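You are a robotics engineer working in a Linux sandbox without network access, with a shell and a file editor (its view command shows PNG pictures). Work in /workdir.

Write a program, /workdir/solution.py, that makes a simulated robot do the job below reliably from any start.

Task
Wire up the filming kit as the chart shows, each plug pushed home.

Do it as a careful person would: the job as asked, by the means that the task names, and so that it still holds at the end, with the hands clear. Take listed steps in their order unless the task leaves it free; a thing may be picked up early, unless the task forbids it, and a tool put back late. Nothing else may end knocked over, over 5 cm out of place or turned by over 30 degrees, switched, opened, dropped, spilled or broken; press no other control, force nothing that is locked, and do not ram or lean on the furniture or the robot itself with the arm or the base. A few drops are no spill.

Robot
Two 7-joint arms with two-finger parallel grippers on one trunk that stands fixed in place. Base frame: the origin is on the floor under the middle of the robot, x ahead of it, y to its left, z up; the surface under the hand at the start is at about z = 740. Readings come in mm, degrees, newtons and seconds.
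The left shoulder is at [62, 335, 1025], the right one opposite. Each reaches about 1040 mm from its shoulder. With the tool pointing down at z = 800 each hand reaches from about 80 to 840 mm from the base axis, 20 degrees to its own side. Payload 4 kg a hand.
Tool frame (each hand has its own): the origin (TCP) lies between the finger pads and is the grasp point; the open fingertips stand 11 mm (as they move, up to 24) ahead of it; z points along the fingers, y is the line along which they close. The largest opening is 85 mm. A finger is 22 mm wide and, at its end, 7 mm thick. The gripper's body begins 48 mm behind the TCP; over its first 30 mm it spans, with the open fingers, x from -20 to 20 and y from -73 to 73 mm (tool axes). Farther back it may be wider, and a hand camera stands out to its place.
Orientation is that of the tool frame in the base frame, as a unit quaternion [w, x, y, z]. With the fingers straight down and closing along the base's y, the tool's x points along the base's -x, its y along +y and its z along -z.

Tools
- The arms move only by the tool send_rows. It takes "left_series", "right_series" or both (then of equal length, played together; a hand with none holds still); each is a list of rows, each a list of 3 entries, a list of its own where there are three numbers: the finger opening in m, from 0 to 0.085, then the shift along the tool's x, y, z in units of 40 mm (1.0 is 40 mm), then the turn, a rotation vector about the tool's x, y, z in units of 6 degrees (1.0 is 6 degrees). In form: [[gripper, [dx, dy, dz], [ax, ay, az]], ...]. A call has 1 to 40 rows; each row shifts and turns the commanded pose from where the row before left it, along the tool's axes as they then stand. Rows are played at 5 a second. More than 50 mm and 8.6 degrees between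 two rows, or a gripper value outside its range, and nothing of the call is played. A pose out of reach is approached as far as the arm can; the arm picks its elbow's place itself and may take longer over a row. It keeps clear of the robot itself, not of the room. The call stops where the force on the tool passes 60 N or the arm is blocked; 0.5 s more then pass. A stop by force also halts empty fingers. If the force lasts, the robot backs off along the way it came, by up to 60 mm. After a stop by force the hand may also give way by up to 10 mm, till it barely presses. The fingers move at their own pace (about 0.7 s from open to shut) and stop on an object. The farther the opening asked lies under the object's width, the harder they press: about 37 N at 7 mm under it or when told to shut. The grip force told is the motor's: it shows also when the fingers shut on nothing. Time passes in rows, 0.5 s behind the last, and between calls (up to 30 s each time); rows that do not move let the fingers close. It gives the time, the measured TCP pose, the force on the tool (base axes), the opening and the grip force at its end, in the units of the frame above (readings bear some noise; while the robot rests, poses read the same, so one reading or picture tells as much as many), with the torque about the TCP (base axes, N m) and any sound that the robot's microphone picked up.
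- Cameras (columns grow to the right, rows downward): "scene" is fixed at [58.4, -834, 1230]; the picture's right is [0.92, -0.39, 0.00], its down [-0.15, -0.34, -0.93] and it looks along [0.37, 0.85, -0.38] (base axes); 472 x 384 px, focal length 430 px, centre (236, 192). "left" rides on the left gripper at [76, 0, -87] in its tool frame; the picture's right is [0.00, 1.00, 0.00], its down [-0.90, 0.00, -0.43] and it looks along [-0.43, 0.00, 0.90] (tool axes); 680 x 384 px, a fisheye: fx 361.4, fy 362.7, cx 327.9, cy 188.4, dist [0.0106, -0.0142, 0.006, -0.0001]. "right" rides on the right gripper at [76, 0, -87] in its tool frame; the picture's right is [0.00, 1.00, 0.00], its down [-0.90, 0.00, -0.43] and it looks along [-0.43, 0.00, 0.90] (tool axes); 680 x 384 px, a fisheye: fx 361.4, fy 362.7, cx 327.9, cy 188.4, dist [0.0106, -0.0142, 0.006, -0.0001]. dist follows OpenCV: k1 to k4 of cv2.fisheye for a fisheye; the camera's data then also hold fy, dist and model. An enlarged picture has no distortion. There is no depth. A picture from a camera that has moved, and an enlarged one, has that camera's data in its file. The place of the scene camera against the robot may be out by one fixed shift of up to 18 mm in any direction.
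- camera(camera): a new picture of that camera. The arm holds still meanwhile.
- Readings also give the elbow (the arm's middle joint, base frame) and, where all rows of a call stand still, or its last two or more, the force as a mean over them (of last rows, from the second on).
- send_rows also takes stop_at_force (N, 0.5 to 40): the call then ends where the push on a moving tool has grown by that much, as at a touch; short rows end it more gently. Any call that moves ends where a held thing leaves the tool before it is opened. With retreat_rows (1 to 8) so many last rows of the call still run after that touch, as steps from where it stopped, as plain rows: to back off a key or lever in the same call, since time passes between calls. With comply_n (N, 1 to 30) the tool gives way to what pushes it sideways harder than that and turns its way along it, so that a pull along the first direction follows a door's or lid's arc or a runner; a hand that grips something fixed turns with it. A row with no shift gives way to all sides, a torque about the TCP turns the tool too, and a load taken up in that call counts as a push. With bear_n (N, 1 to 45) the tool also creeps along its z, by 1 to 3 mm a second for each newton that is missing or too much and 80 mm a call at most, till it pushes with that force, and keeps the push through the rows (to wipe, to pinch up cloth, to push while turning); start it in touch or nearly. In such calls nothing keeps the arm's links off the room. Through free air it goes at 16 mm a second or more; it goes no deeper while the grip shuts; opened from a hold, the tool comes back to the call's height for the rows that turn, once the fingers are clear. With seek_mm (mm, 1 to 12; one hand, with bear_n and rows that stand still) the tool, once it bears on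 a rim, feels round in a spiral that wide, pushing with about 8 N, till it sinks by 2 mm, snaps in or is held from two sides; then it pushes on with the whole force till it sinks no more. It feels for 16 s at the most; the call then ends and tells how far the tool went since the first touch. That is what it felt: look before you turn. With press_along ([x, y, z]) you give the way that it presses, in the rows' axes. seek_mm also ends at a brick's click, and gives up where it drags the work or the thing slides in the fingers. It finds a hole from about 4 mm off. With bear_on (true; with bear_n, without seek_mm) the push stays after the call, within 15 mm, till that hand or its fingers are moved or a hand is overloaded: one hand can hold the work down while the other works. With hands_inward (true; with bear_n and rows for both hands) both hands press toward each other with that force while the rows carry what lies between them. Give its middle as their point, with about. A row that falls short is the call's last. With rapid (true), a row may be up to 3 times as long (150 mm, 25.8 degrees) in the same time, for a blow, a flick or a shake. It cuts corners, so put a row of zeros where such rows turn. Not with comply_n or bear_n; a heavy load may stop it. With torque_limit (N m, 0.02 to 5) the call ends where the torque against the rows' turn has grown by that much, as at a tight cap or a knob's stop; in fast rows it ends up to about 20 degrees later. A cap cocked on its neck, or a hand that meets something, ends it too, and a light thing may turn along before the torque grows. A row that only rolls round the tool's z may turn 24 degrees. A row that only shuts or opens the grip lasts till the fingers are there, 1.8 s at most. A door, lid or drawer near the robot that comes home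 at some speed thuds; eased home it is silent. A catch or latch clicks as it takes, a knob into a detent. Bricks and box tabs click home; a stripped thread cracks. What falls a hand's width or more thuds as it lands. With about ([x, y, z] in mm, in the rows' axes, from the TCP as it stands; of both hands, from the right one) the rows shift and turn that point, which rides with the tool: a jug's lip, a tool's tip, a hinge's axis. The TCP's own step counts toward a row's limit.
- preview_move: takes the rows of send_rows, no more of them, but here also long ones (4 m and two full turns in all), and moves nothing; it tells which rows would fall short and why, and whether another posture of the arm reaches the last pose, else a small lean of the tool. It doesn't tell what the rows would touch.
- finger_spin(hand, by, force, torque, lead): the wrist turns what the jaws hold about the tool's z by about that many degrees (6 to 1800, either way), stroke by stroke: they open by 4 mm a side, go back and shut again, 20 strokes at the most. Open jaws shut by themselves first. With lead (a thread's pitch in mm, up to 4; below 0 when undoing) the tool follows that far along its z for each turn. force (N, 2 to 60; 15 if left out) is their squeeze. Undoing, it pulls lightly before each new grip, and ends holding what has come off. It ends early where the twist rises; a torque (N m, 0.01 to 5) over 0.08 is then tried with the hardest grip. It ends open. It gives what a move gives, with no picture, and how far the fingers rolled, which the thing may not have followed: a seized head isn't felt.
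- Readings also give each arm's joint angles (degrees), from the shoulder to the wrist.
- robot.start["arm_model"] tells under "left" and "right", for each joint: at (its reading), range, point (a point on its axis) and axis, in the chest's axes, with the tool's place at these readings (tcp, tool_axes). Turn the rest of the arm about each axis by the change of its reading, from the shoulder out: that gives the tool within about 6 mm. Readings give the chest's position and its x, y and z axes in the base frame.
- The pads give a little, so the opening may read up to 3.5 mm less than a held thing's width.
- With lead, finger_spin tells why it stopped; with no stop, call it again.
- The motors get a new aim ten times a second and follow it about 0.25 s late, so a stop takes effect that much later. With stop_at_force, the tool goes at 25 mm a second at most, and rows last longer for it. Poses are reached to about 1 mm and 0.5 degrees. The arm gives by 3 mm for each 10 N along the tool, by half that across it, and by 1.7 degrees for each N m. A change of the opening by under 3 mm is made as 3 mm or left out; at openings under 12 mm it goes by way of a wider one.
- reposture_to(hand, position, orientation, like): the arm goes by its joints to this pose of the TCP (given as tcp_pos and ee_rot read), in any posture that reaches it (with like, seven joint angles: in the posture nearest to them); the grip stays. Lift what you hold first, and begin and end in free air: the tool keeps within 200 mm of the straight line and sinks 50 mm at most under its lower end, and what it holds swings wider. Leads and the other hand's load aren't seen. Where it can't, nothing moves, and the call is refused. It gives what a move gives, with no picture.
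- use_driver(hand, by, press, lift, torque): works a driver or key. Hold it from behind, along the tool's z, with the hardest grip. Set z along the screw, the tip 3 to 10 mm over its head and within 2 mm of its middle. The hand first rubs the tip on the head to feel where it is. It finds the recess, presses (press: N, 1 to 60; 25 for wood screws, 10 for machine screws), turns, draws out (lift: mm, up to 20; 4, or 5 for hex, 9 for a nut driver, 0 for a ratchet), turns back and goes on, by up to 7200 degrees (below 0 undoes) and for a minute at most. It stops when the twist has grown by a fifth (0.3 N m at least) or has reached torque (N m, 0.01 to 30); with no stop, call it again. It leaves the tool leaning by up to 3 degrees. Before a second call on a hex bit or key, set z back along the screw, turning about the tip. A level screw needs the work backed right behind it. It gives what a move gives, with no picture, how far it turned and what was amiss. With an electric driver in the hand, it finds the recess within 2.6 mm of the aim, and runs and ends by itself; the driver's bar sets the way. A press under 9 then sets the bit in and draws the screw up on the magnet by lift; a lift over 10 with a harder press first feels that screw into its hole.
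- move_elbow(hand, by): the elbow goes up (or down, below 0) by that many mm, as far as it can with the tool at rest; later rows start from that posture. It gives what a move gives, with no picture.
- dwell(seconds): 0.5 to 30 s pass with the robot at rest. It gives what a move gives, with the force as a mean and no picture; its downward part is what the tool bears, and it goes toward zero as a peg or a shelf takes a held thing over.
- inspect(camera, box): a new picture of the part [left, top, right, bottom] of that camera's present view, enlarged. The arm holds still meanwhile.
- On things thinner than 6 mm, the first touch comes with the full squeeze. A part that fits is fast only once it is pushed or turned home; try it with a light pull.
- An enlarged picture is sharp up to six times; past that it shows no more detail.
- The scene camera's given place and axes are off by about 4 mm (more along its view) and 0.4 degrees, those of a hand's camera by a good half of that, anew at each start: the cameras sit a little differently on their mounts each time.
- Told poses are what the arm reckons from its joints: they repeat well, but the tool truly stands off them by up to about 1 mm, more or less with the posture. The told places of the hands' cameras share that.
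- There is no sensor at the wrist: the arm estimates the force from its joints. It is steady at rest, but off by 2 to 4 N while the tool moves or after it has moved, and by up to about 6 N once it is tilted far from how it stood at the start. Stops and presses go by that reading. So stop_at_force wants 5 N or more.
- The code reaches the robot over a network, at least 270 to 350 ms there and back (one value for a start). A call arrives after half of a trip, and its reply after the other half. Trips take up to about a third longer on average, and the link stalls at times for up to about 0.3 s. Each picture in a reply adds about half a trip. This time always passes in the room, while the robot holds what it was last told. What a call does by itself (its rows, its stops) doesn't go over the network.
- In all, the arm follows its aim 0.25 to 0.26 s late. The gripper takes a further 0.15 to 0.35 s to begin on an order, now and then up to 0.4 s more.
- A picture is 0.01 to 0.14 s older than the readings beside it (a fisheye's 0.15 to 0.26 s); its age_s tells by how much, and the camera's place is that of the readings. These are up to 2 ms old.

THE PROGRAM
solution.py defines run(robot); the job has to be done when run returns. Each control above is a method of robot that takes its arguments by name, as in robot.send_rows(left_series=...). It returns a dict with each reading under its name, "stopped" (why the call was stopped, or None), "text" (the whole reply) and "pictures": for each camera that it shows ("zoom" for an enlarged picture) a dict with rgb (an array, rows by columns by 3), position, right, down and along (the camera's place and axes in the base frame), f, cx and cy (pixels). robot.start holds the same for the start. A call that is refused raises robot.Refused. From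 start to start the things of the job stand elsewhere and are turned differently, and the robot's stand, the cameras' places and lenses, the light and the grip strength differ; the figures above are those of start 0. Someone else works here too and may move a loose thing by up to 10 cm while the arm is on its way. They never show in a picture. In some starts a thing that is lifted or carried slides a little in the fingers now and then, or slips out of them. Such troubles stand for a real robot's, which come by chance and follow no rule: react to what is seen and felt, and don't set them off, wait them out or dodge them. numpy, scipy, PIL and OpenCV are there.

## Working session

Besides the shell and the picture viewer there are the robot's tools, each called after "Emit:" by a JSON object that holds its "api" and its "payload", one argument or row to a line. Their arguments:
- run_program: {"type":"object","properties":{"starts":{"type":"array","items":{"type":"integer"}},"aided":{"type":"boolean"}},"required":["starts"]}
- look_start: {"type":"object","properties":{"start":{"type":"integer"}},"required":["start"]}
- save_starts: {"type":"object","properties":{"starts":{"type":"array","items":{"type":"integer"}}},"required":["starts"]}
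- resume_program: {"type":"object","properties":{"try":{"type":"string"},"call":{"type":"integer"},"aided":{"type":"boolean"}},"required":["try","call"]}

Start 0 reads:
clock: 0.0
left_tcp_pos: [540.3, 56.6, 1113.5]
left_ee_rot: [0.0, 0.0, 1.0, 0.0]
left_ft_force: [0.0, 0.0, 0.0]
left_wrist_torque: [0.0, 0.0, 0.0]
left_width: 85.1
left_gripper_force: 0.1
left_joint angles: [23.7, 36.2, -14.9, 44.2, 8.9, 100.5, 145.9]
left_elbow: [288.9, 236.0, 1365.2]
right_tcp_pos: [414.1, -351.8, 1145.6]
right_ee_rot: [0.001, -0.001, 1.0, 0.001]
right_ft_force: [0.0, 0.0, 0.0]
right_wrist_torque: [0.0, 0.0, 0.0]
right_width: 85.1
right_gripper_force: 0.0
right_joint angles: [115.7, -34.1, 74.2, 83.9, 33.7, 103.7, 144.6]
right_elbow: [168.9, -534.0, 1377.0]
chest position: [0.1, 0.1, 1024.9]
chest axes: [[1.0, -0.0004, 0.0], [0.0004, 1.0, 0.0], [0.0, 0.0, 1.0]]
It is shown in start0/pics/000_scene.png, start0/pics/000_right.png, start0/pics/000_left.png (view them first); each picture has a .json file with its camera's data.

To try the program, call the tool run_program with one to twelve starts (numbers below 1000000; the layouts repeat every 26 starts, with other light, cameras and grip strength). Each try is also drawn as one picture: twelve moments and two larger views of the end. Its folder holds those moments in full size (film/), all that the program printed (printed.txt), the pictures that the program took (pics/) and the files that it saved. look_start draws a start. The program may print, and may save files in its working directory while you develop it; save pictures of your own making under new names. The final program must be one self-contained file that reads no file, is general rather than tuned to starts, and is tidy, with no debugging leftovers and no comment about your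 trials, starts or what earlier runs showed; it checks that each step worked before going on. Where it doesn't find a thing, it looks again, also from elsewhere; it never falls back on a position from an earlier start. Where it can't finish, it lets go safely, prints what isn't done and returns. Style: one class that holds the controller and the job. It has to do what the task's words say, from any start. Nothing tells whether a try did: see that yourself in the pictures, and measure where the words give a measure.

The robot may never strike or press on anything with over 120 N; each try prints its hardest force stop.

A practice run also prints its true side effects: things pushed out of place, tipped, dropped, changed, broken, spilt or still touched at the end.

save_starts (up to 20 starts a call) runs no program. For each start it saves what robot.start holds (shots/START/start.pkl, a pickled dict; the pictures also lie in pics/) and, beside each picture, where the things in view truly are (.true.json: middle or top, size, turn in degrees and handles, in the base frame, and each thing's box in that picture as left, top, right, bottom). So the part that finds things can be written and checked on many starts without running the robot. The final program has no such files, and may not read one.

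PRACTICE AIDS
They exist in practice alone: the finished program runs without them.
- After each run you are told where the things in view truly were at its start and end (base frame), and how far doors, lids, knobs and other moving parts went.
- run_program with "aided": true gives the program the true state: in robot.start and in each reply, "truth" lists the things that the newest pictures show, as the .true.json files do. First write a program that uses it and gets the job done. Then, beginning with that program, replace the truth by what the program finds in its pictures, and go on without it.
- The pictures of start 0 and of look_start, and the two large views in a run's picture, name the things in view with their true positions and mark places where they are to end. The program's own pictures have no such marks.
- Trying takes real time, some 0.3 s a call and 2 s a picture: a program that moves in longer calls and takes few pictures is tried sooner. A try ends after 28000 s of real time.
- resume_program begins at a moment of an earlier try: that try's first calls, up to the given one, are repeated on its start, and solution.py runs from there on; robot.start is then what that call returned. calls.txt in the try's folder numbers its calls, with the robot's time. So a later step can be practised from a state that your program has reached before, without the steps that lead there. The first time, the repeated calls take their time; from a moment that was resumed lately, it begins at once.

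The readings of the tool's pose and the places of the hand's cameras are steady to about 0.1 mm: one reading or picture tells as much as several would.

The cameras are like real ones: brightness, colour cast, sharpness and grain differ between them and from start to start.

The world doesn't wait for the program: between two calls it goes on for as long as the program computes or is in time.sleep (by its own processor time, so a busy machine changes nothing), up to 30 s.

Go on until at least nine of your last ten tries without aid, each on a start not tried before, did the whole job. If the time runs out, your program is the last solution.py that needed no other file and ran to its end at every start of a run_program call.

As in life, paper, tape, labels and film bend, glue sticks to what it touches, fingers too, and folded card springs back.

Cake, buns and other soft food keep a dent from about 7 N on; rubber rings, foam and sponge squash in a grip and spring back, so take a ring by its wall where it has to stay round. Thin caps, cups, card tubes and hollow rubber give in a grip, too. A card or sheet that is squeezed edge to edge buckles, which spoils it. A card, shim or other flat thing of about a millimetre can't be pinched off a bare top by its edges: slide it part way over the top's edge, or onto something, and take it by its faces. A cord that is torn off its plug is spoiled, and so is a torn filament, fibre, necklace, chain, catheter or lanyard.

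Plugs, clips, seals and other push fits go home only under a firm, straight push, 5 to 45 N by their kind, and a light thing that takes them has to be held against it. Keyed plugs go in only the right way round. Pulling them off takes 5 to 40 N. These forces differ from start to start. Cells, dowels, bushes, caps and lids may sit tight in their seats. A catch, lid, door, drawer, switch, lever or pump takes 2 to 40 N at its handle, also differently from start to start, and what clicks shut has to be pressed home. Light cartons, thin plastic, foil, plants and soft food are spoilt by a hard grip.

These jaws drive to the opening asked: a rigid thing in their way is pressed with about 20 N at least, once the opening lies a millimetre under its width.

```bash
cd /workdir; ls -laR . | head -50; cat start0/pics/*.json; nproc; free -g; python3 -c "import cv2, scipy, numpy; print(cv2.__version__, scipy.__version__, numpy.__version__)"
```

```text
.:
total 16
drwxr-xr-x  4 agent agent 4096 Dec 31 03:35 .
drwxr-xr-x 22 root  root  4096 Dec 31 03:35 ..
drwxr-xr-x  2 agent agent 4096 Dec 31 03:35 pics
drwxr-xr-x  3 agent agent 4096 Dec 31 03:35 start0

./pics:
total 8
drwxr-xr-x 2 agent agent 4096 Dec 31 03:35 .
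drwxr-xr-x 4 agent agent 4096 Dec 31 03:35 ..

./start0:
total 12
drwxr-xr-x 3 agent agent 4096 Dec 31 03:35 .
drwxr-xr-x 4 agent agent 4096 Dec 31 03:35 ..
drwxr-xr-x 2 agent agent 4096 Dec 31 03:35 pics

./start0/pics:
total 1000
drwxr-xr-x 2 agent agent   4096 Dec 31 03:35 .
drwxr-xr-x 3 agent agent   4096 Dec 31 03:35 ..
-rw-r--r-- 1 agent agent    270 Jan  1  1970 000_left.json
-rw-r--r-- 1 agent agent 414340 Jan  1  1970 000_left.png
-rw-r--r-- 1 agent agent    270 Jan  1  1970 000_right.json
-rw-r--r-- 1 agent agent 312022 Jan  1  1970 000_right.png
-rw-r--r-- 1 agent agent    194 Jan  1  1970 000_scene.json
-rw-r--r-- 1 agent agent 269236 Jan  1  1970 000_scene.png
{"position": [463.9, 55.9, 1201.0], "right": [0.0002, 1.0, -0.0003], "down": [0.9024, -0.0001, 0.4309], "along": [0.4309, -0.0003, -0.9023], "f": 361.4, "cx": 327.9, "cy": 188.4, "fy": 362.7, "dist": [0.0106, -0.0142, 0.006, -0.0001], "model": "fisheye", "age_s": 0.203}{"position": [337.6, -352.1, 1232.5], "right": [-0.0025, 1.0, 0.0021], "down": [0.9016, 0.0015, 0.4325], "along": [0.4325, 0.0029, -0.9016], "f": 361.4, "cx": 327.9, "cy": 188.4, "fy": 362.7, "dist": [0.0106, -0.0142, 0.006, -0.0001], "model": "fisheye", "age_s": 0.226}{"position": [58.4, -834.0, 1230.0], "right": [0.9189, -0.3944, 0.0], "down": [-0.1479, -0.3446, -0.927], "along": [0.3656, 0.8519, -0.375], "f": 429.6, "cx": 236.0, "cy": 192.0, "age_s": 0.123}2
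               total        used        free      shared  buff/cache   available
Mem:               3           0           3           0           0           3
Swap:              0           0           0
4.12.0 1.16.1 2.3.5
```

View /workdir/start0/pics/000_scene.png

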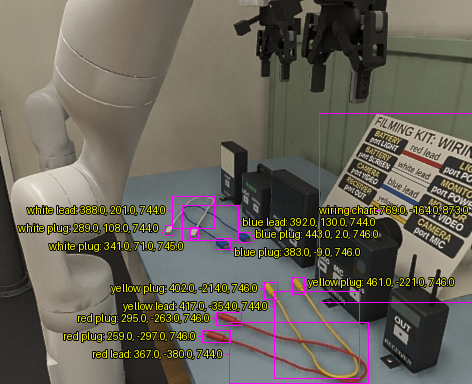

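View /workdir/start0/pics/000_right.png

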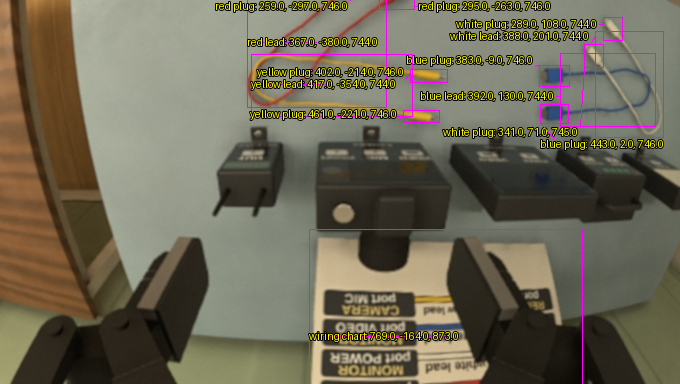

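View /workdir/start0/pics/000_left.png

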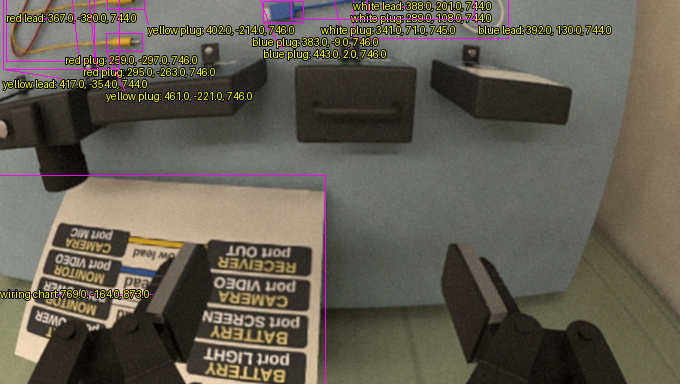

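Emit:
{"api": "save_starts", "payload": {
  "starts": [0,1,2,3,4,5,6,7,8,9,10,11,12]
}}

```text
shots/0: start.pkl, pics/000_scene.true.json, pics/000_right.true.json, pics/000_left.true.json
shots/1: start.pkl, pics/000_scene.true.json, pics/000_right.true.json, pics/000_left.true.json
shots/2: start.pkl, pics/000_scene.true.json, pics/000_right.true.json, pics/000_left.true.json
shots/3: start.pkl, pics/000_scene.true.json, pics/000_right.true.json, pics/000_left.true.json
shots/4: start.pkl, pics/000_scene.true.json, pics/000_right.true.json, pics/000_left.true.json
shots/5: start.pkl, pics/000_scene.true.json, pics/000_right.true.json, pics/000_left.true.json
shots/6: start.pkl, pics/000_scene.true.json, pics/000_right.true.json, pics/000_left.true.json
shots/7: start.pkl, pics/000_scene.true.json, pics/000_right.true.json, pics/000_left.true.json
shots/8: start.pkl, pics/000_scene.true.json, pics/000_right.true.json, pics/000_left.true.json
shots/9: start.pkl, pics/000_scene.true.json, pics/000_right.true.json, pics/000_left.true.json
shots/10: start.pkl, pics/000_scene.true.json, pics/000_right.true.json, pics/000_left.true.json
shots/11: start.pkl, pics/000_scene.true.json, pics/000_right.true.json, pics/000_left.true.json
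shots/12: start.pkl, pics/000_scene.true.json, pics/000_right.true.json, pics/000_left.true.json
```

Emit:
{"api": "save_starts", "payload": {
  "starts": [13,14,15,16,17,18,19,20,21,22,23,24,25]
}}

```text
shots/13: start.pkl, pics/000_scene.true.json, pics/000_right.true.json, pics/000_left.true.json
shots/14: start.pkl, pics/000_scene.true.json, pics/000_right.true.json, pics/000_left.true.json
shots/15: start.pkl, pics/000_scene.true.json, pics/000_right.true.json, pics/000_left.true.json
shots/16: start.pkl, pics/000_scene.true.json, pics/000_right.true.json, pics/000_left.true.json
shots/17: start.pkl, pics/000_scene.true.json, pics/000_right.true.json, pics/000_left.true.json
shots/18: start.pkl, pics/000_scene.true.json, pics/000_right.true.json, pics/000_left.true.json
shots/19: start.pkl, pics/000_scene.true.json, pics/000_right.true.json, pics/000_left.true.json
shots/20: start.pkl, pics/000_scene.true.json, pics/000_right.true.json, pics/000_left.true.json
shots/21: start.pkl, pics/000_scene.true.json, pics/000_right.true.json, pics/000_left.true.json
shots/22: start.pkl, pics/000_scene.true.json, pics/000_right.true.json, pics/000_left.true.json
shots/23: start.pkl, pics/000_scene.true.json, pics/000_right.true.json, pics/000_left.true.json
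shots/24: start.pkl, pics/000_scene.true.json, pics/000_right.true.json, pics/000_left.true.json
shots/25: start.pkl, pics/000_scene.true.json, pics/000_right.true.json, pics/000_left.true.json
```

```bash
cd /workdir; ls -R shots/0; cat shots/0/pics/*.true.json; python3 -c "
import pickle
d=pickle.load(open('shots/0/start.pkl','rb'))
for k,v in d.items():
    if k=='pictures':
        for c,p in v.items(): print(c,{a:(b if a!='rgb' else b.shape) for a,b in p.items()})
    else: print(k,':',v)
"
```

```text
shots/0:
pics
start.pkl

shots/0/pics:
000_left.json
000_left.png
000_left.true.json
000_right.json
000_right.png
000_right.true.json
000_scene.json
000_scene.png
000_scene.true.json
{"time_s": 0.0, "things": [{"name": "red lead", "centre": [367.0, -380.0, 744.0], "corners": [[418.0, -461.0, 742.0], [445.0, -438.0, 745.0], [308.0, -281.0, 746.0], [275.0, -314.0, 746.0]], "top_z": 747.0, "box": [6, -76, 94, 61]}, {"name": "red plug", "centre": [259.0, -297.0, 746.0], "size": [12.0, 12.0, 50.0], "yaw": 43.0, "tilt": 90, "foot_top_z": [740.0, 752.0], "box": [65, -96, 91, -64]}, {"name": "red plug", "centre": [295.0, -263.0, 746.0], "size": [12.0, 12.0, 50.0], "yaw": 37.0, "tilt": 90, "foot_top_z": [739.0, 753.0], "box": [83, -79, 109, -50]}, {"name": "white lead", "centre": [388.0, 201.0, 744.0], "corners": [[353.0, 89.0, 745.0], [459.0, 260.0, 742.0], [424.0, 286.0, 742.0], [300.0, 126.0, 744.0]], "top_z": 746.0, "box": [353, -98, 508, 38]}, {"name": "white plug", "centre": [289.0, 108.0, 744.0], "size": [14.0, 9.0, 46.0], "yaw": 150.0, "tilt": 90, "foot_top_z": [740.0, 749.0], "box": [351, -115, 387, -93]}, {"name": "white plug", "centre": [341.0, 71.0, 745.0], "size": [14.0, 9.0, 46.0], "yaw": 148.0, "tilt": 89, "foot_top_z": [740.0, 750.0], "box": [321, -79, 357, -56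]}, {"name": "blue lead", "centre": [392.0, 130.0, 744.0], "corners": [[379.0, 13.0, 746.0], [440.0, 24.0, 746.0], [401.0, 222.0, 743.0], [356.0, 217.0, 746.0]], "top_z": 747.0, "box": [291, -62, 474, 19]}, {"name": "blue plug", "centre": [383.0, -9.0, 746.0], "size": [21.0, 12.0, 49.0], "yaw": -170.0, "tilt": 90, "foot_top_z": [740.0, 752.0], "box": [252, -46, 295, -23]}, {"name": "blue plug", "centre": [443.0, 2.0, 746.0], "size": [21.0, 12.0, 49.0], "yaw": -173.0, "tilt": 90, "foot_top_z": [740.0, 752.0], "box": [263, 1, 303, 22]}, {"name": "yellow lead", "centre": [417.0, -354.0, 744.0], "corners": [[427.0, -447.0, 744.0], [458.0, -246.0, 746.0], [400.0, -239.0, 746.0], [384.0, -441.0, 746.0]], "top_z": 747.0, "box": [3, -17, 119, 69]}, {"name": "yellow plug", "centre": [402.0, -214.0, 746.0], "size": [12.0, 12.0, 54.0], "yaw": -5.0, "tilt": 90, "foot_top_z": [740.0, 752.0], "box": [107, -10, 144, 9]}, {"name": "yellow plug", "centre": [461.0, -221.0, 746.0], "size": [12.0, 12.0, 54.0], "yaw": -7.0, "tilt": 90, "foot_top_z": [740.0, 752.0], "box": [106, 33, 142, 51]}, {"name": "wiring chart", "centre": [769.0, -164.0, 873.0], "size": [420.0, 193.0, 265.0], "yaw": -94.0, "tilt": 0, "foot_top_z": [740.0, 1005.0], "box": [-5, 175, 325, 417]}]}{"time_s": 0.0, "things": [{"name": "red lead", "centre": [367.0, -380.0, 744.0], "corners": [[418.0, -461.0, 742.0], [445.0, -438.0, 745.0], [308.0, -281.0, 746.0], [275.0, -314.0, 746.0]], "top_z": 747.0, "box": [247, -20, 386, 107]}, {"name": "red plug", "centre": [259.0, -297.0, 746.0], "size": [12.0, 12.0, 50.0], "yaw": 43.0, "tilt": 90, "foot_top_z": [740.0, 752.0], "box": [354, -46, 386, -19]}, {"name": "red plug", "centre": [295.0, -263.0, 746.0], "size": [12.0, 12.0, 50.0], "yaw": 37.0, "tilt": 90, "foot_top_z": [739.0, 753.0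], "box": [379, -18, 414, 9]}, {"name": "white lead", "centre": [388.0, 201.0, 744.0], "corners": [[353.0, 89.0, 745.0], [459.0, 260.0, 742.0], [424.0, 286.0, 742.0], [300.0, 126.0, 744.0]], "top_z": 746.0, "box": [595, 31, 663, 137]}, {"name": "white plug", "centre": [289.0, 108.0, 744.0], "size": [14.0, 9.0, 46.0], "yaw": 150.0, "tilt": 90, "foot_top_z": [740.0, 749.0], "box": [603, 17, 622, 40]}, {"name": "white plug", "centre": [341.0, 71.0, 745.0], "size": [14.0, 9.0, 46.0], "yaw": 148.0, "tilt": 89, "foot_top_z": [740.0, 750.0], "box": [584, 44, 603, 67]}, {"name": "blue lead", "centre": [392.0, 130.0, 744.0], "corners": [[379.0, 13.0, 746.0], [440.0, 24.0, 746.0], [401.0, 222.0, 743.0], [356.0, 217.0, 746.0]], "top_z": 747.0, "box": [560, 53, 655, 126]}, {"name": "blue plug", "centre": [383.0, -9.0, 746.0], "size": [21.0, 12.0, 49.0], "yaw": -170.0, "tilt": 90, "foot_top_z": [740.0, 752.0], "box": [539, 65, 569, 86]}, {"name": "blue plug", "centre": [443.0, 2.0, 746.0], "size": [21.0, 12.0, 49.0], "yaw": -173.0, "tilt": 90, "foot_top_z": [740.0, 752.0], "box": [540, 104, 568, 123]}, {"name": "yellow lead", "centre": [417.0, -354.0, 744.0], "corners": [[427.0, -447.0, 744.0], [458.0, -246.0, 746.0], [400.0, -239.0, 746.0], [384.0, -441.0, 746.0]], "top_z": 747.0, "box": [251, 54, 412, 116]}, {"name": "yellow plug", "centre": [402.0, -214.0, 746.0], "size": [12.0, 12.0, 54.0], "yaw": -5.0, "tilt": 90, "foot_top_z": [740.0, 752.0], "box": [410, 69, 447, 82]}, {"name": "yellow plug", "centre": [461.0, -221.0, 746.0], "size": [12.0, 12.0, 54.0], "yaw": -7.0, "tilt": 90, "foot_top_z": [740.0, 752.0], "box": [403, 110, 439, 122]}, {"name": "wiring chart", "centre": [769.0, -164.0, 873.0], "size": [420.0, 193.0, 265.0], "yaw": -94.0, "tilt": 0, "foot_top_z": [740.0, 1005.0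], "box": [309, 229, 582, 441]}]}{"time_s": 0.0, "things": [{"name": "red lead", "centre": [367.0, -380.0, 744.0], "corners": [[418.0, -461.0, 742.0], [445.0, -438.0, 745.0], [308.0, -281.0, 746.0], [275.0, -314.0, 746.0]], "top_z": 747.0, "box": [229, 322, 368, 383]}, {"name": "red plug", "centre": [259.0, -297.0, 746.0], "size": [12.0, 12.0, 50.0], "yaw": 43.0, "tilt": 90, "foot_top_z": [740.0, 752.0], "box": [202, 330, 230, 342]}, {"name": "red plug", "centre": [295.0, -263.0, 746.0], "size": [12.0, 12.0, 50.0], "yaw": 37.0, "tilt": 90, "foot_top_z": [739.0, 753.0], "box": [216, 312, 241, 325]}, {"name": "white lead", "centre": [388.0, 201.0, 744.0], "corners": [[353.0, 89.0, 745.0], [459.0, 260.0, 742.0], [424.0, 286.0, 742.0], [300.0, 126.0, 744.0]], "top_z": 746.0, "box": [172, 196, 214, 228]}, {"name": "white plug", "centre": [289.0, 108.0, 744.0], "size": [14.0, 9.0, 46.0], "yaw": 150.0, "tilt": 90, "foot_top_z": [740.0, 749.0], "box": [165, 225, 173, 235]}, {"name": "white plug", "centre": [341.0, 71.0, 745.0], "size": [14.0, 9.0, 46.0], "yaw": 148.0, "tilt": 89, "foot_top_z": [740.0, 750.0], "box": [190, 227, 198, 238]}, {"name": "blue lead", "centre": [392.0, 130.0, 744.0], "corners": [[379.0, 13.0, 746.0], [440.0, 24.0, 746.0], [401.0, 222.0, 743.0], [356.0, 217.0, 746.0]], "top_z": 747.0, "box": [182, 205, 238, 240]}, {"name": "blue plug", "centre": [383.0, -9.0, 746.0], "size": [21.0, 12.0, 49.0], "yaw": -170.0, "tilt": 90, "foot_top_z": [740.0, 752.0], "box": [215, 238, 230, 249]}, {"name": "blue plug", "centre": [443.0, 2.0, 746.0], "size": [21.0, 12.0, 49.0], "yaw": -173.0, "tilt": 90, "foot_top_z": [740.0, 752.0], "box": [237, 232, 251, 242]}, {"name": "yellow lead", "centre": [417.0, -354.0, 744.0], "corners": [[427.0, -447.0, 744.0], [458.0, -246.0, 746.0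], [400.0, -239.0, 746.0], [384.0, -441.0, 746.0]], "top_z": 747.0, "box": [274, 291, 359, 378]}, {"name": "yellow plug", "centre": [402.0, -214.0, 746.0], "size": [12.0, 12.0, 54.0], "yaw": -5.0, "tilt": 90, "foot_top_z": [740.0, 752.0], "box": [264, 282, 277, 299]}, {"name": "yellow plug", "centre": [461.0, -221.0, 746.0], "size": [12.0, 12.0, 54.0], "yaw": -7.0, "tilt": 90, "foot_top_z": [740.0, 752.0], "box": [292, 277, 304, 294]}, {"name": "wiring chart", "centre": [769.0, -164.0, 873.0], "size": [420.0, 193.0, 265.0], "yaw": -94.0, "tilt": 0, "foot_top_z": [740.0, 1005.0], "box": [319, 113, 472, 302]}]}stopped : None
text : clock: 0.0
left_tcp_pos: [540.3, 56.6, 1113.5]
left_ee_rot: [0.0, 0.0, 1.0, 0.0]
left_ft_force: [0.0, 0.0, 0.0]
left_wrist_torque: [0.0, 0.0, 0.0]
left_width: 85.1
left_gripper_force: 0.1
left_joint angles: [23.7, 36.2, -14.9, 44.2, 8.9, 100.5, 145.9]
left_elbow: [288.9, 236.0, 1365.2]
right_tcp_pos: [414.1, -351.8, 1145.6]
right_ee_rot: [0.001, -0.001, 1.0, 0.001]
right_ft_force: [0.0, 0.0, 0.0]
right_wrist_torque: [0.0, 0.0, 0.0]
right_width: 85.1
right_gripper_force: 0.0
right_joint angles: [115.7, -34.1, 74.2, 83.9, 33.7, 103.7, 144.6]
right_elbow: [168.9, -534.0, 1377.0]
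chest position: [0.1, 0.1, 1024.9]
chest axes: [[1.0, -0.0004, 0.0], [0.0004, 1.0, 0.0], [0.0, 0.0, 1.0]]
clock : 0.0
left_tcp_pos : [540.3, 56.6, 1113.5]
left_ee_rot : [0.0, 0.0, 1.0, 0.0]
left_ft_force : [0.0, 0.0, 0.0]
left_wrist_torque : [0.0, 0.0, 0.0]
left_width : 85.1
left_gripper_force : 0.1
left_joint angles : [23.7, 36.2, -14.9, 44.2, 8.9, 100.5, 145.9]
left_elbow : [288.9, 236.0, 1365.2]
right_tcp_pos : [414.1, -351.8, 1145.6]
right_ee_rot : [0.001, -0.001, 1.0, 0.001]
right_ft_force : [0.0, 0.0, 0.0]
right_wrist_torque : [0.0, 0.0, 0.0]
right_width : 85.1
right_gripper_force : 0.0
right_joint angles : [115.7, -34.1, 74.2, 83.9, 33.7, 103.7, 144.6]
right_elbow : [168.9, -534.0, 1377.0]
chest position : [0.1, 0.1, 1024.9]
chest axes : [[1.0, -0.0004, 0.0], [0.0004, 1.0, 0.0], [0.0, 0.0, 1.0]]
scene {'position': array([  58.4, -834. , 1230. ]), 'right': array([ 0.9189, -0.3944,  0.    ]), 'down': array([-0.1479, -0.3446, -0.927 ]), 'along': array([ 0.3656,  0.8519, -0.375 ]), 'f': 429.6, 'cx': 236.0, 'cy': 192.0, 'age_s': 0.123, 'rgb': (384, 472, 3)}
right {'position': array([ 337.6, -352.1, 1232.5]), 'right': array([-0.0025,  1.    ,  0.0021]), 'down': array([0.9016, 0.0015, 0.4325]), 'along': array([ 0.4325,  0.0029, -0.9016]), 'f': 361.4, 'cx': 327.9, 'cy': 188.4, 'fy': 362.7, 'dist': array([ 0.0106, -0.0142,  0.006 , -0.0001]), 'model': 'fisheye', 'age_s': 0.226, 'rgb': (384, 680, 3)}
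left {'position': array([ 463.9,   55.9, 1201. ]), 'right': array([ 2.e-04,  1.e+00, -3.e-04]), 'down': array([ 9.024e-01, -1.000e-04,  4.309e-01]), 'along': array([ 4.309e-01, -3.000e-04, -9.023e-01]), 'f': 361.4, 'cx': 327.9, 'cy': 188.4, 'fy': 362.7, 'dist': array([ 0.0106, -0.0142,  0.006 , -0.0001]), 'model': 'fisheye', 'age_s': 0.203, 'rgb': (384, 680, 3)}
arm_model : {'left': {'at': [23.68, 36.19, -14.88, 44.17, 8.85, 100.45, 145.86], 'range': [[-175.0, 175.0], [-126.0, 126.0], [-175.0, 175.0], [2.0, 145.0], [-175.0, 175.0], [-117.0, 117.0], [-175.0, 175.0]], 'point': [[60.0, 330.0, -128.4], [62.2, 334.9, 0.0], [178.5, 290.9, 169.8], [288.6, 235.9, 340.6], [454.5, 115.7, 379.3], [540.6, 57.0, 398.5], [540.5, 56.9, 231.0]], 'axis': [[0.0, 0.0, -1.0], [0.4016, 0.9158, 0.0], [0.5407, -0.2371, 0.8071], [0.5779, 0.8019, -0.1516], [0.8138, -0.5522, 0.1812], [0.5615, 0.8275, -0.0002], [-0.0003, -0.0001, -1.0]], 'slides': [False, False, False, False, False, False, False], 'tcp': [540.4, 56.9, 89.0], 'tool_axes': [[-1.0, 0.0003, 0.0003], [0.0003, 1.0, -0.0001], [-0.0003, -0.0001, -1.0]]}, 'right': {'at': [115.73, -34.12, 74.19, 83.95, 33.71, 103.69, 144.61], 'range': [[-175.0, 175.0], [-126.0, 126.0], [-175.0, 175.0], [2.0, 145.0], [-175.0, 175.0], [-117.0, 117.0], [-175.0, 175.0]], 'point': [[60.0, -330.0, -128.4], [64.8, -327.7, 0.0], [121.8, -431.2, 174.2], [169.3, -533.7, 351.8], [330.2, -412.3, 405.1], [413.8, -352.4, 430.4], [414.0, -351.9, 263.0]], 'axis': [[0.0, 0.0, 1.0], [-0.9008, -0.4342, 0.0], [-0.2436, 0.5054, -0.8278], [-0.5913, 0.5992, 0.5398], [-0.7902, -0.5642, -0.2393], [-0.5813, 0.8137, 0.001], [-0.0016, -0.0024, 1.0]], 'slides': [False, False, False, False, False, False, False], 'tcp': [414.2, -351.5, 120.9], 'tool_axes': [[-1.0, -0.0027, -0.0016], [-0.0027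, 1.0, 0.0024], [0.0016, 0.0024, -1.0]]}}
```

```bash
cd /workdir; mkdir -p dev v; cat > dev/mont.py <<'E'
import pickle,cv2,numpy as np,sys
for g in range(0,26,4):
    rows=[]
    for s in range(g,min(26,g+4)):
        d=pickle.load(open(f'shots/{s}/start.pkl','rb'))
        r=np.hstack([d['pictures'][c]['rgb'] for c in ('scene','left','right')]).copy()
        cv2.putText(r,str(s),(5,25),0,1,(255,0,0),2)
        rows.append(r)
    cv2.imwrite(f'v/m{g}.png',np.vstack(rows)[:,:,::-1])
for s in range(26):
    d=pickle.load(open(f'shots/{s}/start.pkl','rb'))
    print(s,d['left_tcp_pos'],d['left_ee_rot'],d['right_tcp_pos'],d['right_ee_rot'],d['chest position'],d['pictures']['scene']['position'], d['left_joint angles'], d['right_joint angles'])
E
python3 dev/mont.py
```

```text
0 [540.3, 56.6, 1113.5] [0.0, 0.0, 1.0, 0.0] [414.1, -351.8, 1145.6] [0.001, -0.001, 1.0, 0.001] [0.1, 0.1, 1024.9] [  58.4 -834.  1230. ] [23.7, 36.2, -14.9, 44.2, 8.9, 100.5, 145.9] [115.7, -34.1, 74.2, 83.9, 33.7, 103.7, 144.6]
1 [418.2, 190.8, 1127.1] [0.001, 0.0, 1.0, 0.0] [442.1, -126.7, 1127.4] [0.0, 0.001, 1.0, 0.0] [0.2, -0.0, 1024.9] [ 306.8  807.5 1909.7] [-7.8, 12.5, -37.3, 80.1, 7.5, 89.8, 151.2] [9.8, 18.5, -27.1, 71.3, 8.3, 92.1, 144.6]
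2 [345.1, 149.6, 1177.6] [0.0, 0.0, 1.0, 0.0] [419.4, -186.7, 1119.1] [0.001, 0.0, 1.0, 0.001] [0.2, 0.0, 1024.7] [ 248.2  545.4 1606.4] [28.4, 3.6, -4.1, 78.6, 0.2, 97.7, 147.6] [-16.0, 15.5, -50.6, 80.8, 11.9, 89.1, 146.3]
3 [456.9, 54.3, 1163.6] [0.0, -0.001, 1.0, -0.001] [372.8, -396.2, 1156.1] [0.001, 0.003, 1.0, -0.001] [0.1, 0.0, 1024.8] [  91.5 -849.9 1159.4] [32.3, 24.8, -4.4, 53.1, 1.8, 102.1, 144.0] [-4.5, 0.6, 7.8, 85.8, 0.0, 93.6, -168.0]
4 [452.1, 83.9, 1113.4] [0.0, 0.001, 1.0, 0.0] [416.3, -349.0, 1136.2] [0.002, 0.001, 1.0, 0.0] [0.1, -0.1, 1024.9] [  14.5  -33.3 1792.7] [17.5, 22.5, -23.6, 67.9, 8.8, 91.3, 140.8] [116.1, -34.4, 74.8, 85.5, 34.0, 102.1, 143.7]
5 [399.5, 228.7, 1183.6] [0.001, 0.001, 1.0, 0.001] [339.8, -161.1, 1195.4] [0.0, 0.0, 1.0, 0.0] [0.0, 0.1, 1024.8] [ 204.4  588.2 1602.2] [-4.5, 7.1, -24.9, 74.3, 3.1, 99.1, 160.3] [32.0, 2.5, 1.1, 76.6, -0.1, 101.0, 149.2]
6 [439.5, 133.2, 1090.0] [0.0, 0.001, 1.0, -0.001] [401.1, -225.5, 1112.0] [0.002, -0.001, 1.0, 0.001] [0.1, 0.1, 1024.8] [  26.2    1.6 1478.6] [5.3, 18.6, -31.5, 78.9, 9.6, 85.2, 143.8] [-39.7, 19.1, -77.6, 86.7, 18.6, 88.9, 142.7]
7 [447.7, 104.1, 1097.6] [0.0, 0.0, 1.0, 0.0] [402.2, -223.9, 1124.9] [0.001, 0.001, 1.0, 0.0] [-0.1, 0.2, 1024.7] [ 270.3 -808.6 1170.7] [13.7, 20.6, -25.0, 73.6, 8.6, 87.6, 142.4] [-40.1, 23.8, -85.5, 84.1, 23.9, 93.5, 136.5]
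8 [543.4, 4.7, 1068.7] [0.0, 0.001, 1.0, -0.002] [435.4, -400.1, 1098.1] [0.0, 0.001, 1.0, 0.0] [0.1, -0.0, 1024.8] [ 155.   642.9 1379. ] [31.5, 40.0, -5.9, 44.7, 3.7, 95.4, 144.4] [41.6, 15.8, 69.7, 88.0, -14.8, 86.6, -151.8]
9 [416.3, 194.8, 1098.1] [0.0, 0.0, 1.0, -0.001] [357.6, -117.0, 1181.1] [-0.001, 0.001, 1.0, 0.0] [0.1, 0.0, 1024.8] [ 326.7  776.8 1418.8] [-1.6, 11.1, -27.5, 85.9, 5.1, 84.2, 154.0] [30.5, 7.8, -5.9, 73.3, 0.8, 99.0, 143.7]
10 [342.5, 155.2, 1194.2] [0.0, 0.0, 1.0, 0.0] [414.9, -198.1, 1099.9] [0.0, 0.0, 1.0, 0.0] [-0.1, -0.0, 1024.7] [ 277.   608.3 1627.9] [33.8, 3.1, 2.5, 76.1, -0.2, 100.8, 148.6] [-29.3, 21.1, -70.9, 85.2, 19.9, 87.7, 138.9]
11 [366.9, 82.9, 1149.4] [0.0, 0.001, 1.0, -0.001] [471.1, -270.1, 1091.2] [0.001, 0.0, 1.0, 0.001] [-0.1, -0.0, 1024.6] [ 260.4  618.2 1604.2] [35.7, 11.1, -3.7, 75.1, 0.7, 93.8, 140.7] [-37.7, 35.2, -84.0, 80.2, 35.0, 94.4, 138.2]
12 [402.8, 220.7, 1130.4] [0.0, 0.001, 1.0, 0.0] [370.1, -65.6, 1148.0] [-0.001, 0.002, 1.0, 0.0] [-0.0, -0.0, 1024.8] [ 135.6  819.3 1426.3] [2.8, 6.9, -17.0, 84.0, 2.0, 89.4, 160.4] [39.1, 13.0, -1.4, 72.8, 0.2, 94.2, 139.4]
13 [432.9, 155.3, 1117.1] [0.0, 0.0, 1.0, 0.0] [462.9, -284.8, 1102.7] [0.001, 0.001, 1.0, 0.001] [-0.1, 0.0, 1024.7] [  24.2  -71.2 2121.1] [-5.1, 18.0, -43.1, 76.9, 12.2, 89.8, 143.4] [-40.4, 30.4, -79.5, 80.1, 29.9, 93.2, 144.3]
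14 [343.1, 154.7, 1191.7] [0.0, -0.001, 1.0, 0.0] [431.0, -160.3, 1141.6] [0.001, 0.0, 1.0, 0.0] [-0.0, -0.0, 1024.8] [ 195.1  588.9 1622.5] [31.0, 3.2, -0.6, 76.5, 0.0, 100.3, 148.4] [-1.0, 16.0, -36.1, 73.3, 9.4, 93.5, 146.6]
15 [337.0, 167.4, 1171.4] [0.0, 0.0, 1.0, 0.0] [452.6, -81.6, 1114.7] [0.001, 0.0, 1.0, 0.0] [-0.3, 0.1, 1024.8] [ 204.4 -567.6 1496.3] [18.5, 1.5, -12.0, 82.0, 0.3, 96.5, 149.5] [20.4, 22.2, -19.3, 67.5, 7.2, 91.4, 141.9]
16 [368.6, 76.6, 1157.6] [0.001, 0.001, 1.0, -0.001] [393.8, -237.3, 1165.5] [0.0, 0.0, 1.0, 0.0] [0.2, -0.0, 1024.9] [ 115.8  539.2 1618.3] [36.9, 11.9, -3.0, 72.6, 0.6, 95.5, 140.2] [127.3, -18.5, 88.5, 81.4, 18.7, 98.6, 144.1]
17 [386.1, 249.2, 1154.0] [0.001, 0.0, 1.0, 0.0] [364.2, -93.6, 1181.8] [0.0, 0.0, 1.0, 0.0] [-0.1, -0.1, 1024.9] [ 258.2 -600.3 1476.1] [-8.1, 3.9, -23.7, 83.1, 1.6, 93.3, 164.6] [37.1, 10.3, -0.7, 70.1, 0.1, 99.6, 142.3]
18 [446.4, 109.6, 1113.2] [0.0, 0.002, 1.0, 0.0] [439.1, -320.1, 1098.5] [-0.001, 0.001, 1.0, 0.0] [0.0, 0.1, 1024.8] [ 211.9  530.6 1605.2] [12.6, 20.1, -25.9, 71.7, 8.6, 90.1, 143.0] [-51.0, 29.3, -85.1, 85.2, 29.2, 91.9, 147.6]
19 [424.9, 176.6, 1136.5] [0.001, -0.001, 1.0, -0.001] [400.7, -225.9, 1143.9] [0.0, 0.0, 1.0, 0.0] [-0.2, 0.1, 1024.9] [  11.7  766.6 1169.2] [-3.6, 14.0, -35.2, 76.5, 7.9, 91.8, 149.4] [-39.8, 21.4, -83.0, 80.9, 21.4, 95.9, 139.6]
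20 [354.7, 125.1, 1172.6] [0.0, 0.0, 1.0, 0.0] [345.0, -150.5, 1196.8] [0.001, 0.0, 1.0, 0.0] [-0.1, -0.1, 1024.7] [ 178.6  699.2 1499.8] [27.8, 6.7, -8.0, 76.2, 0.9, 97.1, 144.4] [34.0, 3.7, 2.3, 74.9, -0.1, 101.2, 148.2]
21 [424.3, 176.9, 1130.5] [0.001, 0.001, 1.0, -0.001] [417.2, -191.2, 1127.4] [0.0, -0.001, 1.0, 0.0] [-0.0, 0.1, 1024.6] [  33.5 -725.3 1184. ] [-3.9, 13.8, -35.3, 77.7, 7.9, 90.8, 149.5] [-17.9, 15.3, -52.5, 79.9, 12.1, 90.6, 146.6]
22 [428.0, 166.9, 1134.0] [0.0, 0.001, 1.0, 0.0] [344.1, -151.7, 1163.5] [0.0, 0.001, 1.0, 0.0] [0.2, 0.0, 1024.7] [ 350.5  740.5 1411.6] [7.3, 13.5, -22.1, 75.9, 5.0, 91.6, 151.4] [10.3, 4.0, -23.6, 81.2, 1.6, 95.1, 146.3]
23 [435.4, 150.1, 1116.8] [0.001, 0.0, 1.0, -0.001] [430.8, -160.6, 1132.5] [0.0, 0.001, 1.0, 0.0] [-0.0, 0.1, 1024.9] [ 268.4 -628.3 1467.8] [1.2, 16.9, -34.3, 76.5, 9.4, 89.3, 145.6] [-1.4, 16.1, -36.3, 74.9, 9.5, 92.0, 146.5]
24 [399.8, 227.0, 1102.8] [0.0, 0.003, 1.0, 0.002] [411.5, -205.7, 1103.3] [0.0, 0.0, 1.0, 0.0] [-0.0, 0.1, 1024.8] [ 137.   792.7 1397.7] [-11.1, 7.7, -32.3, 89.1, 4.3, 84.5, 158.9] [-30.6, 19.1, -69.2, 85.5, 17.9, 87.6, 141.6]
25 [446.6, 108.6, 1067.8] [0.0, 0.0, 1.0, 0.0] [403.8, -364.1, 1150.7] [0.003, 0.002, 1.0, 0.002] [-0.0, -0.1, 1024.9] [ 142.3 -813.7 1231.7] [12.0, 20.8, -26.2, 79.0, 9.1, 82.2, 142.1] [111.4, -33.5, 72.2, 84.5, 32.7, 104.0, 146.4]
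```

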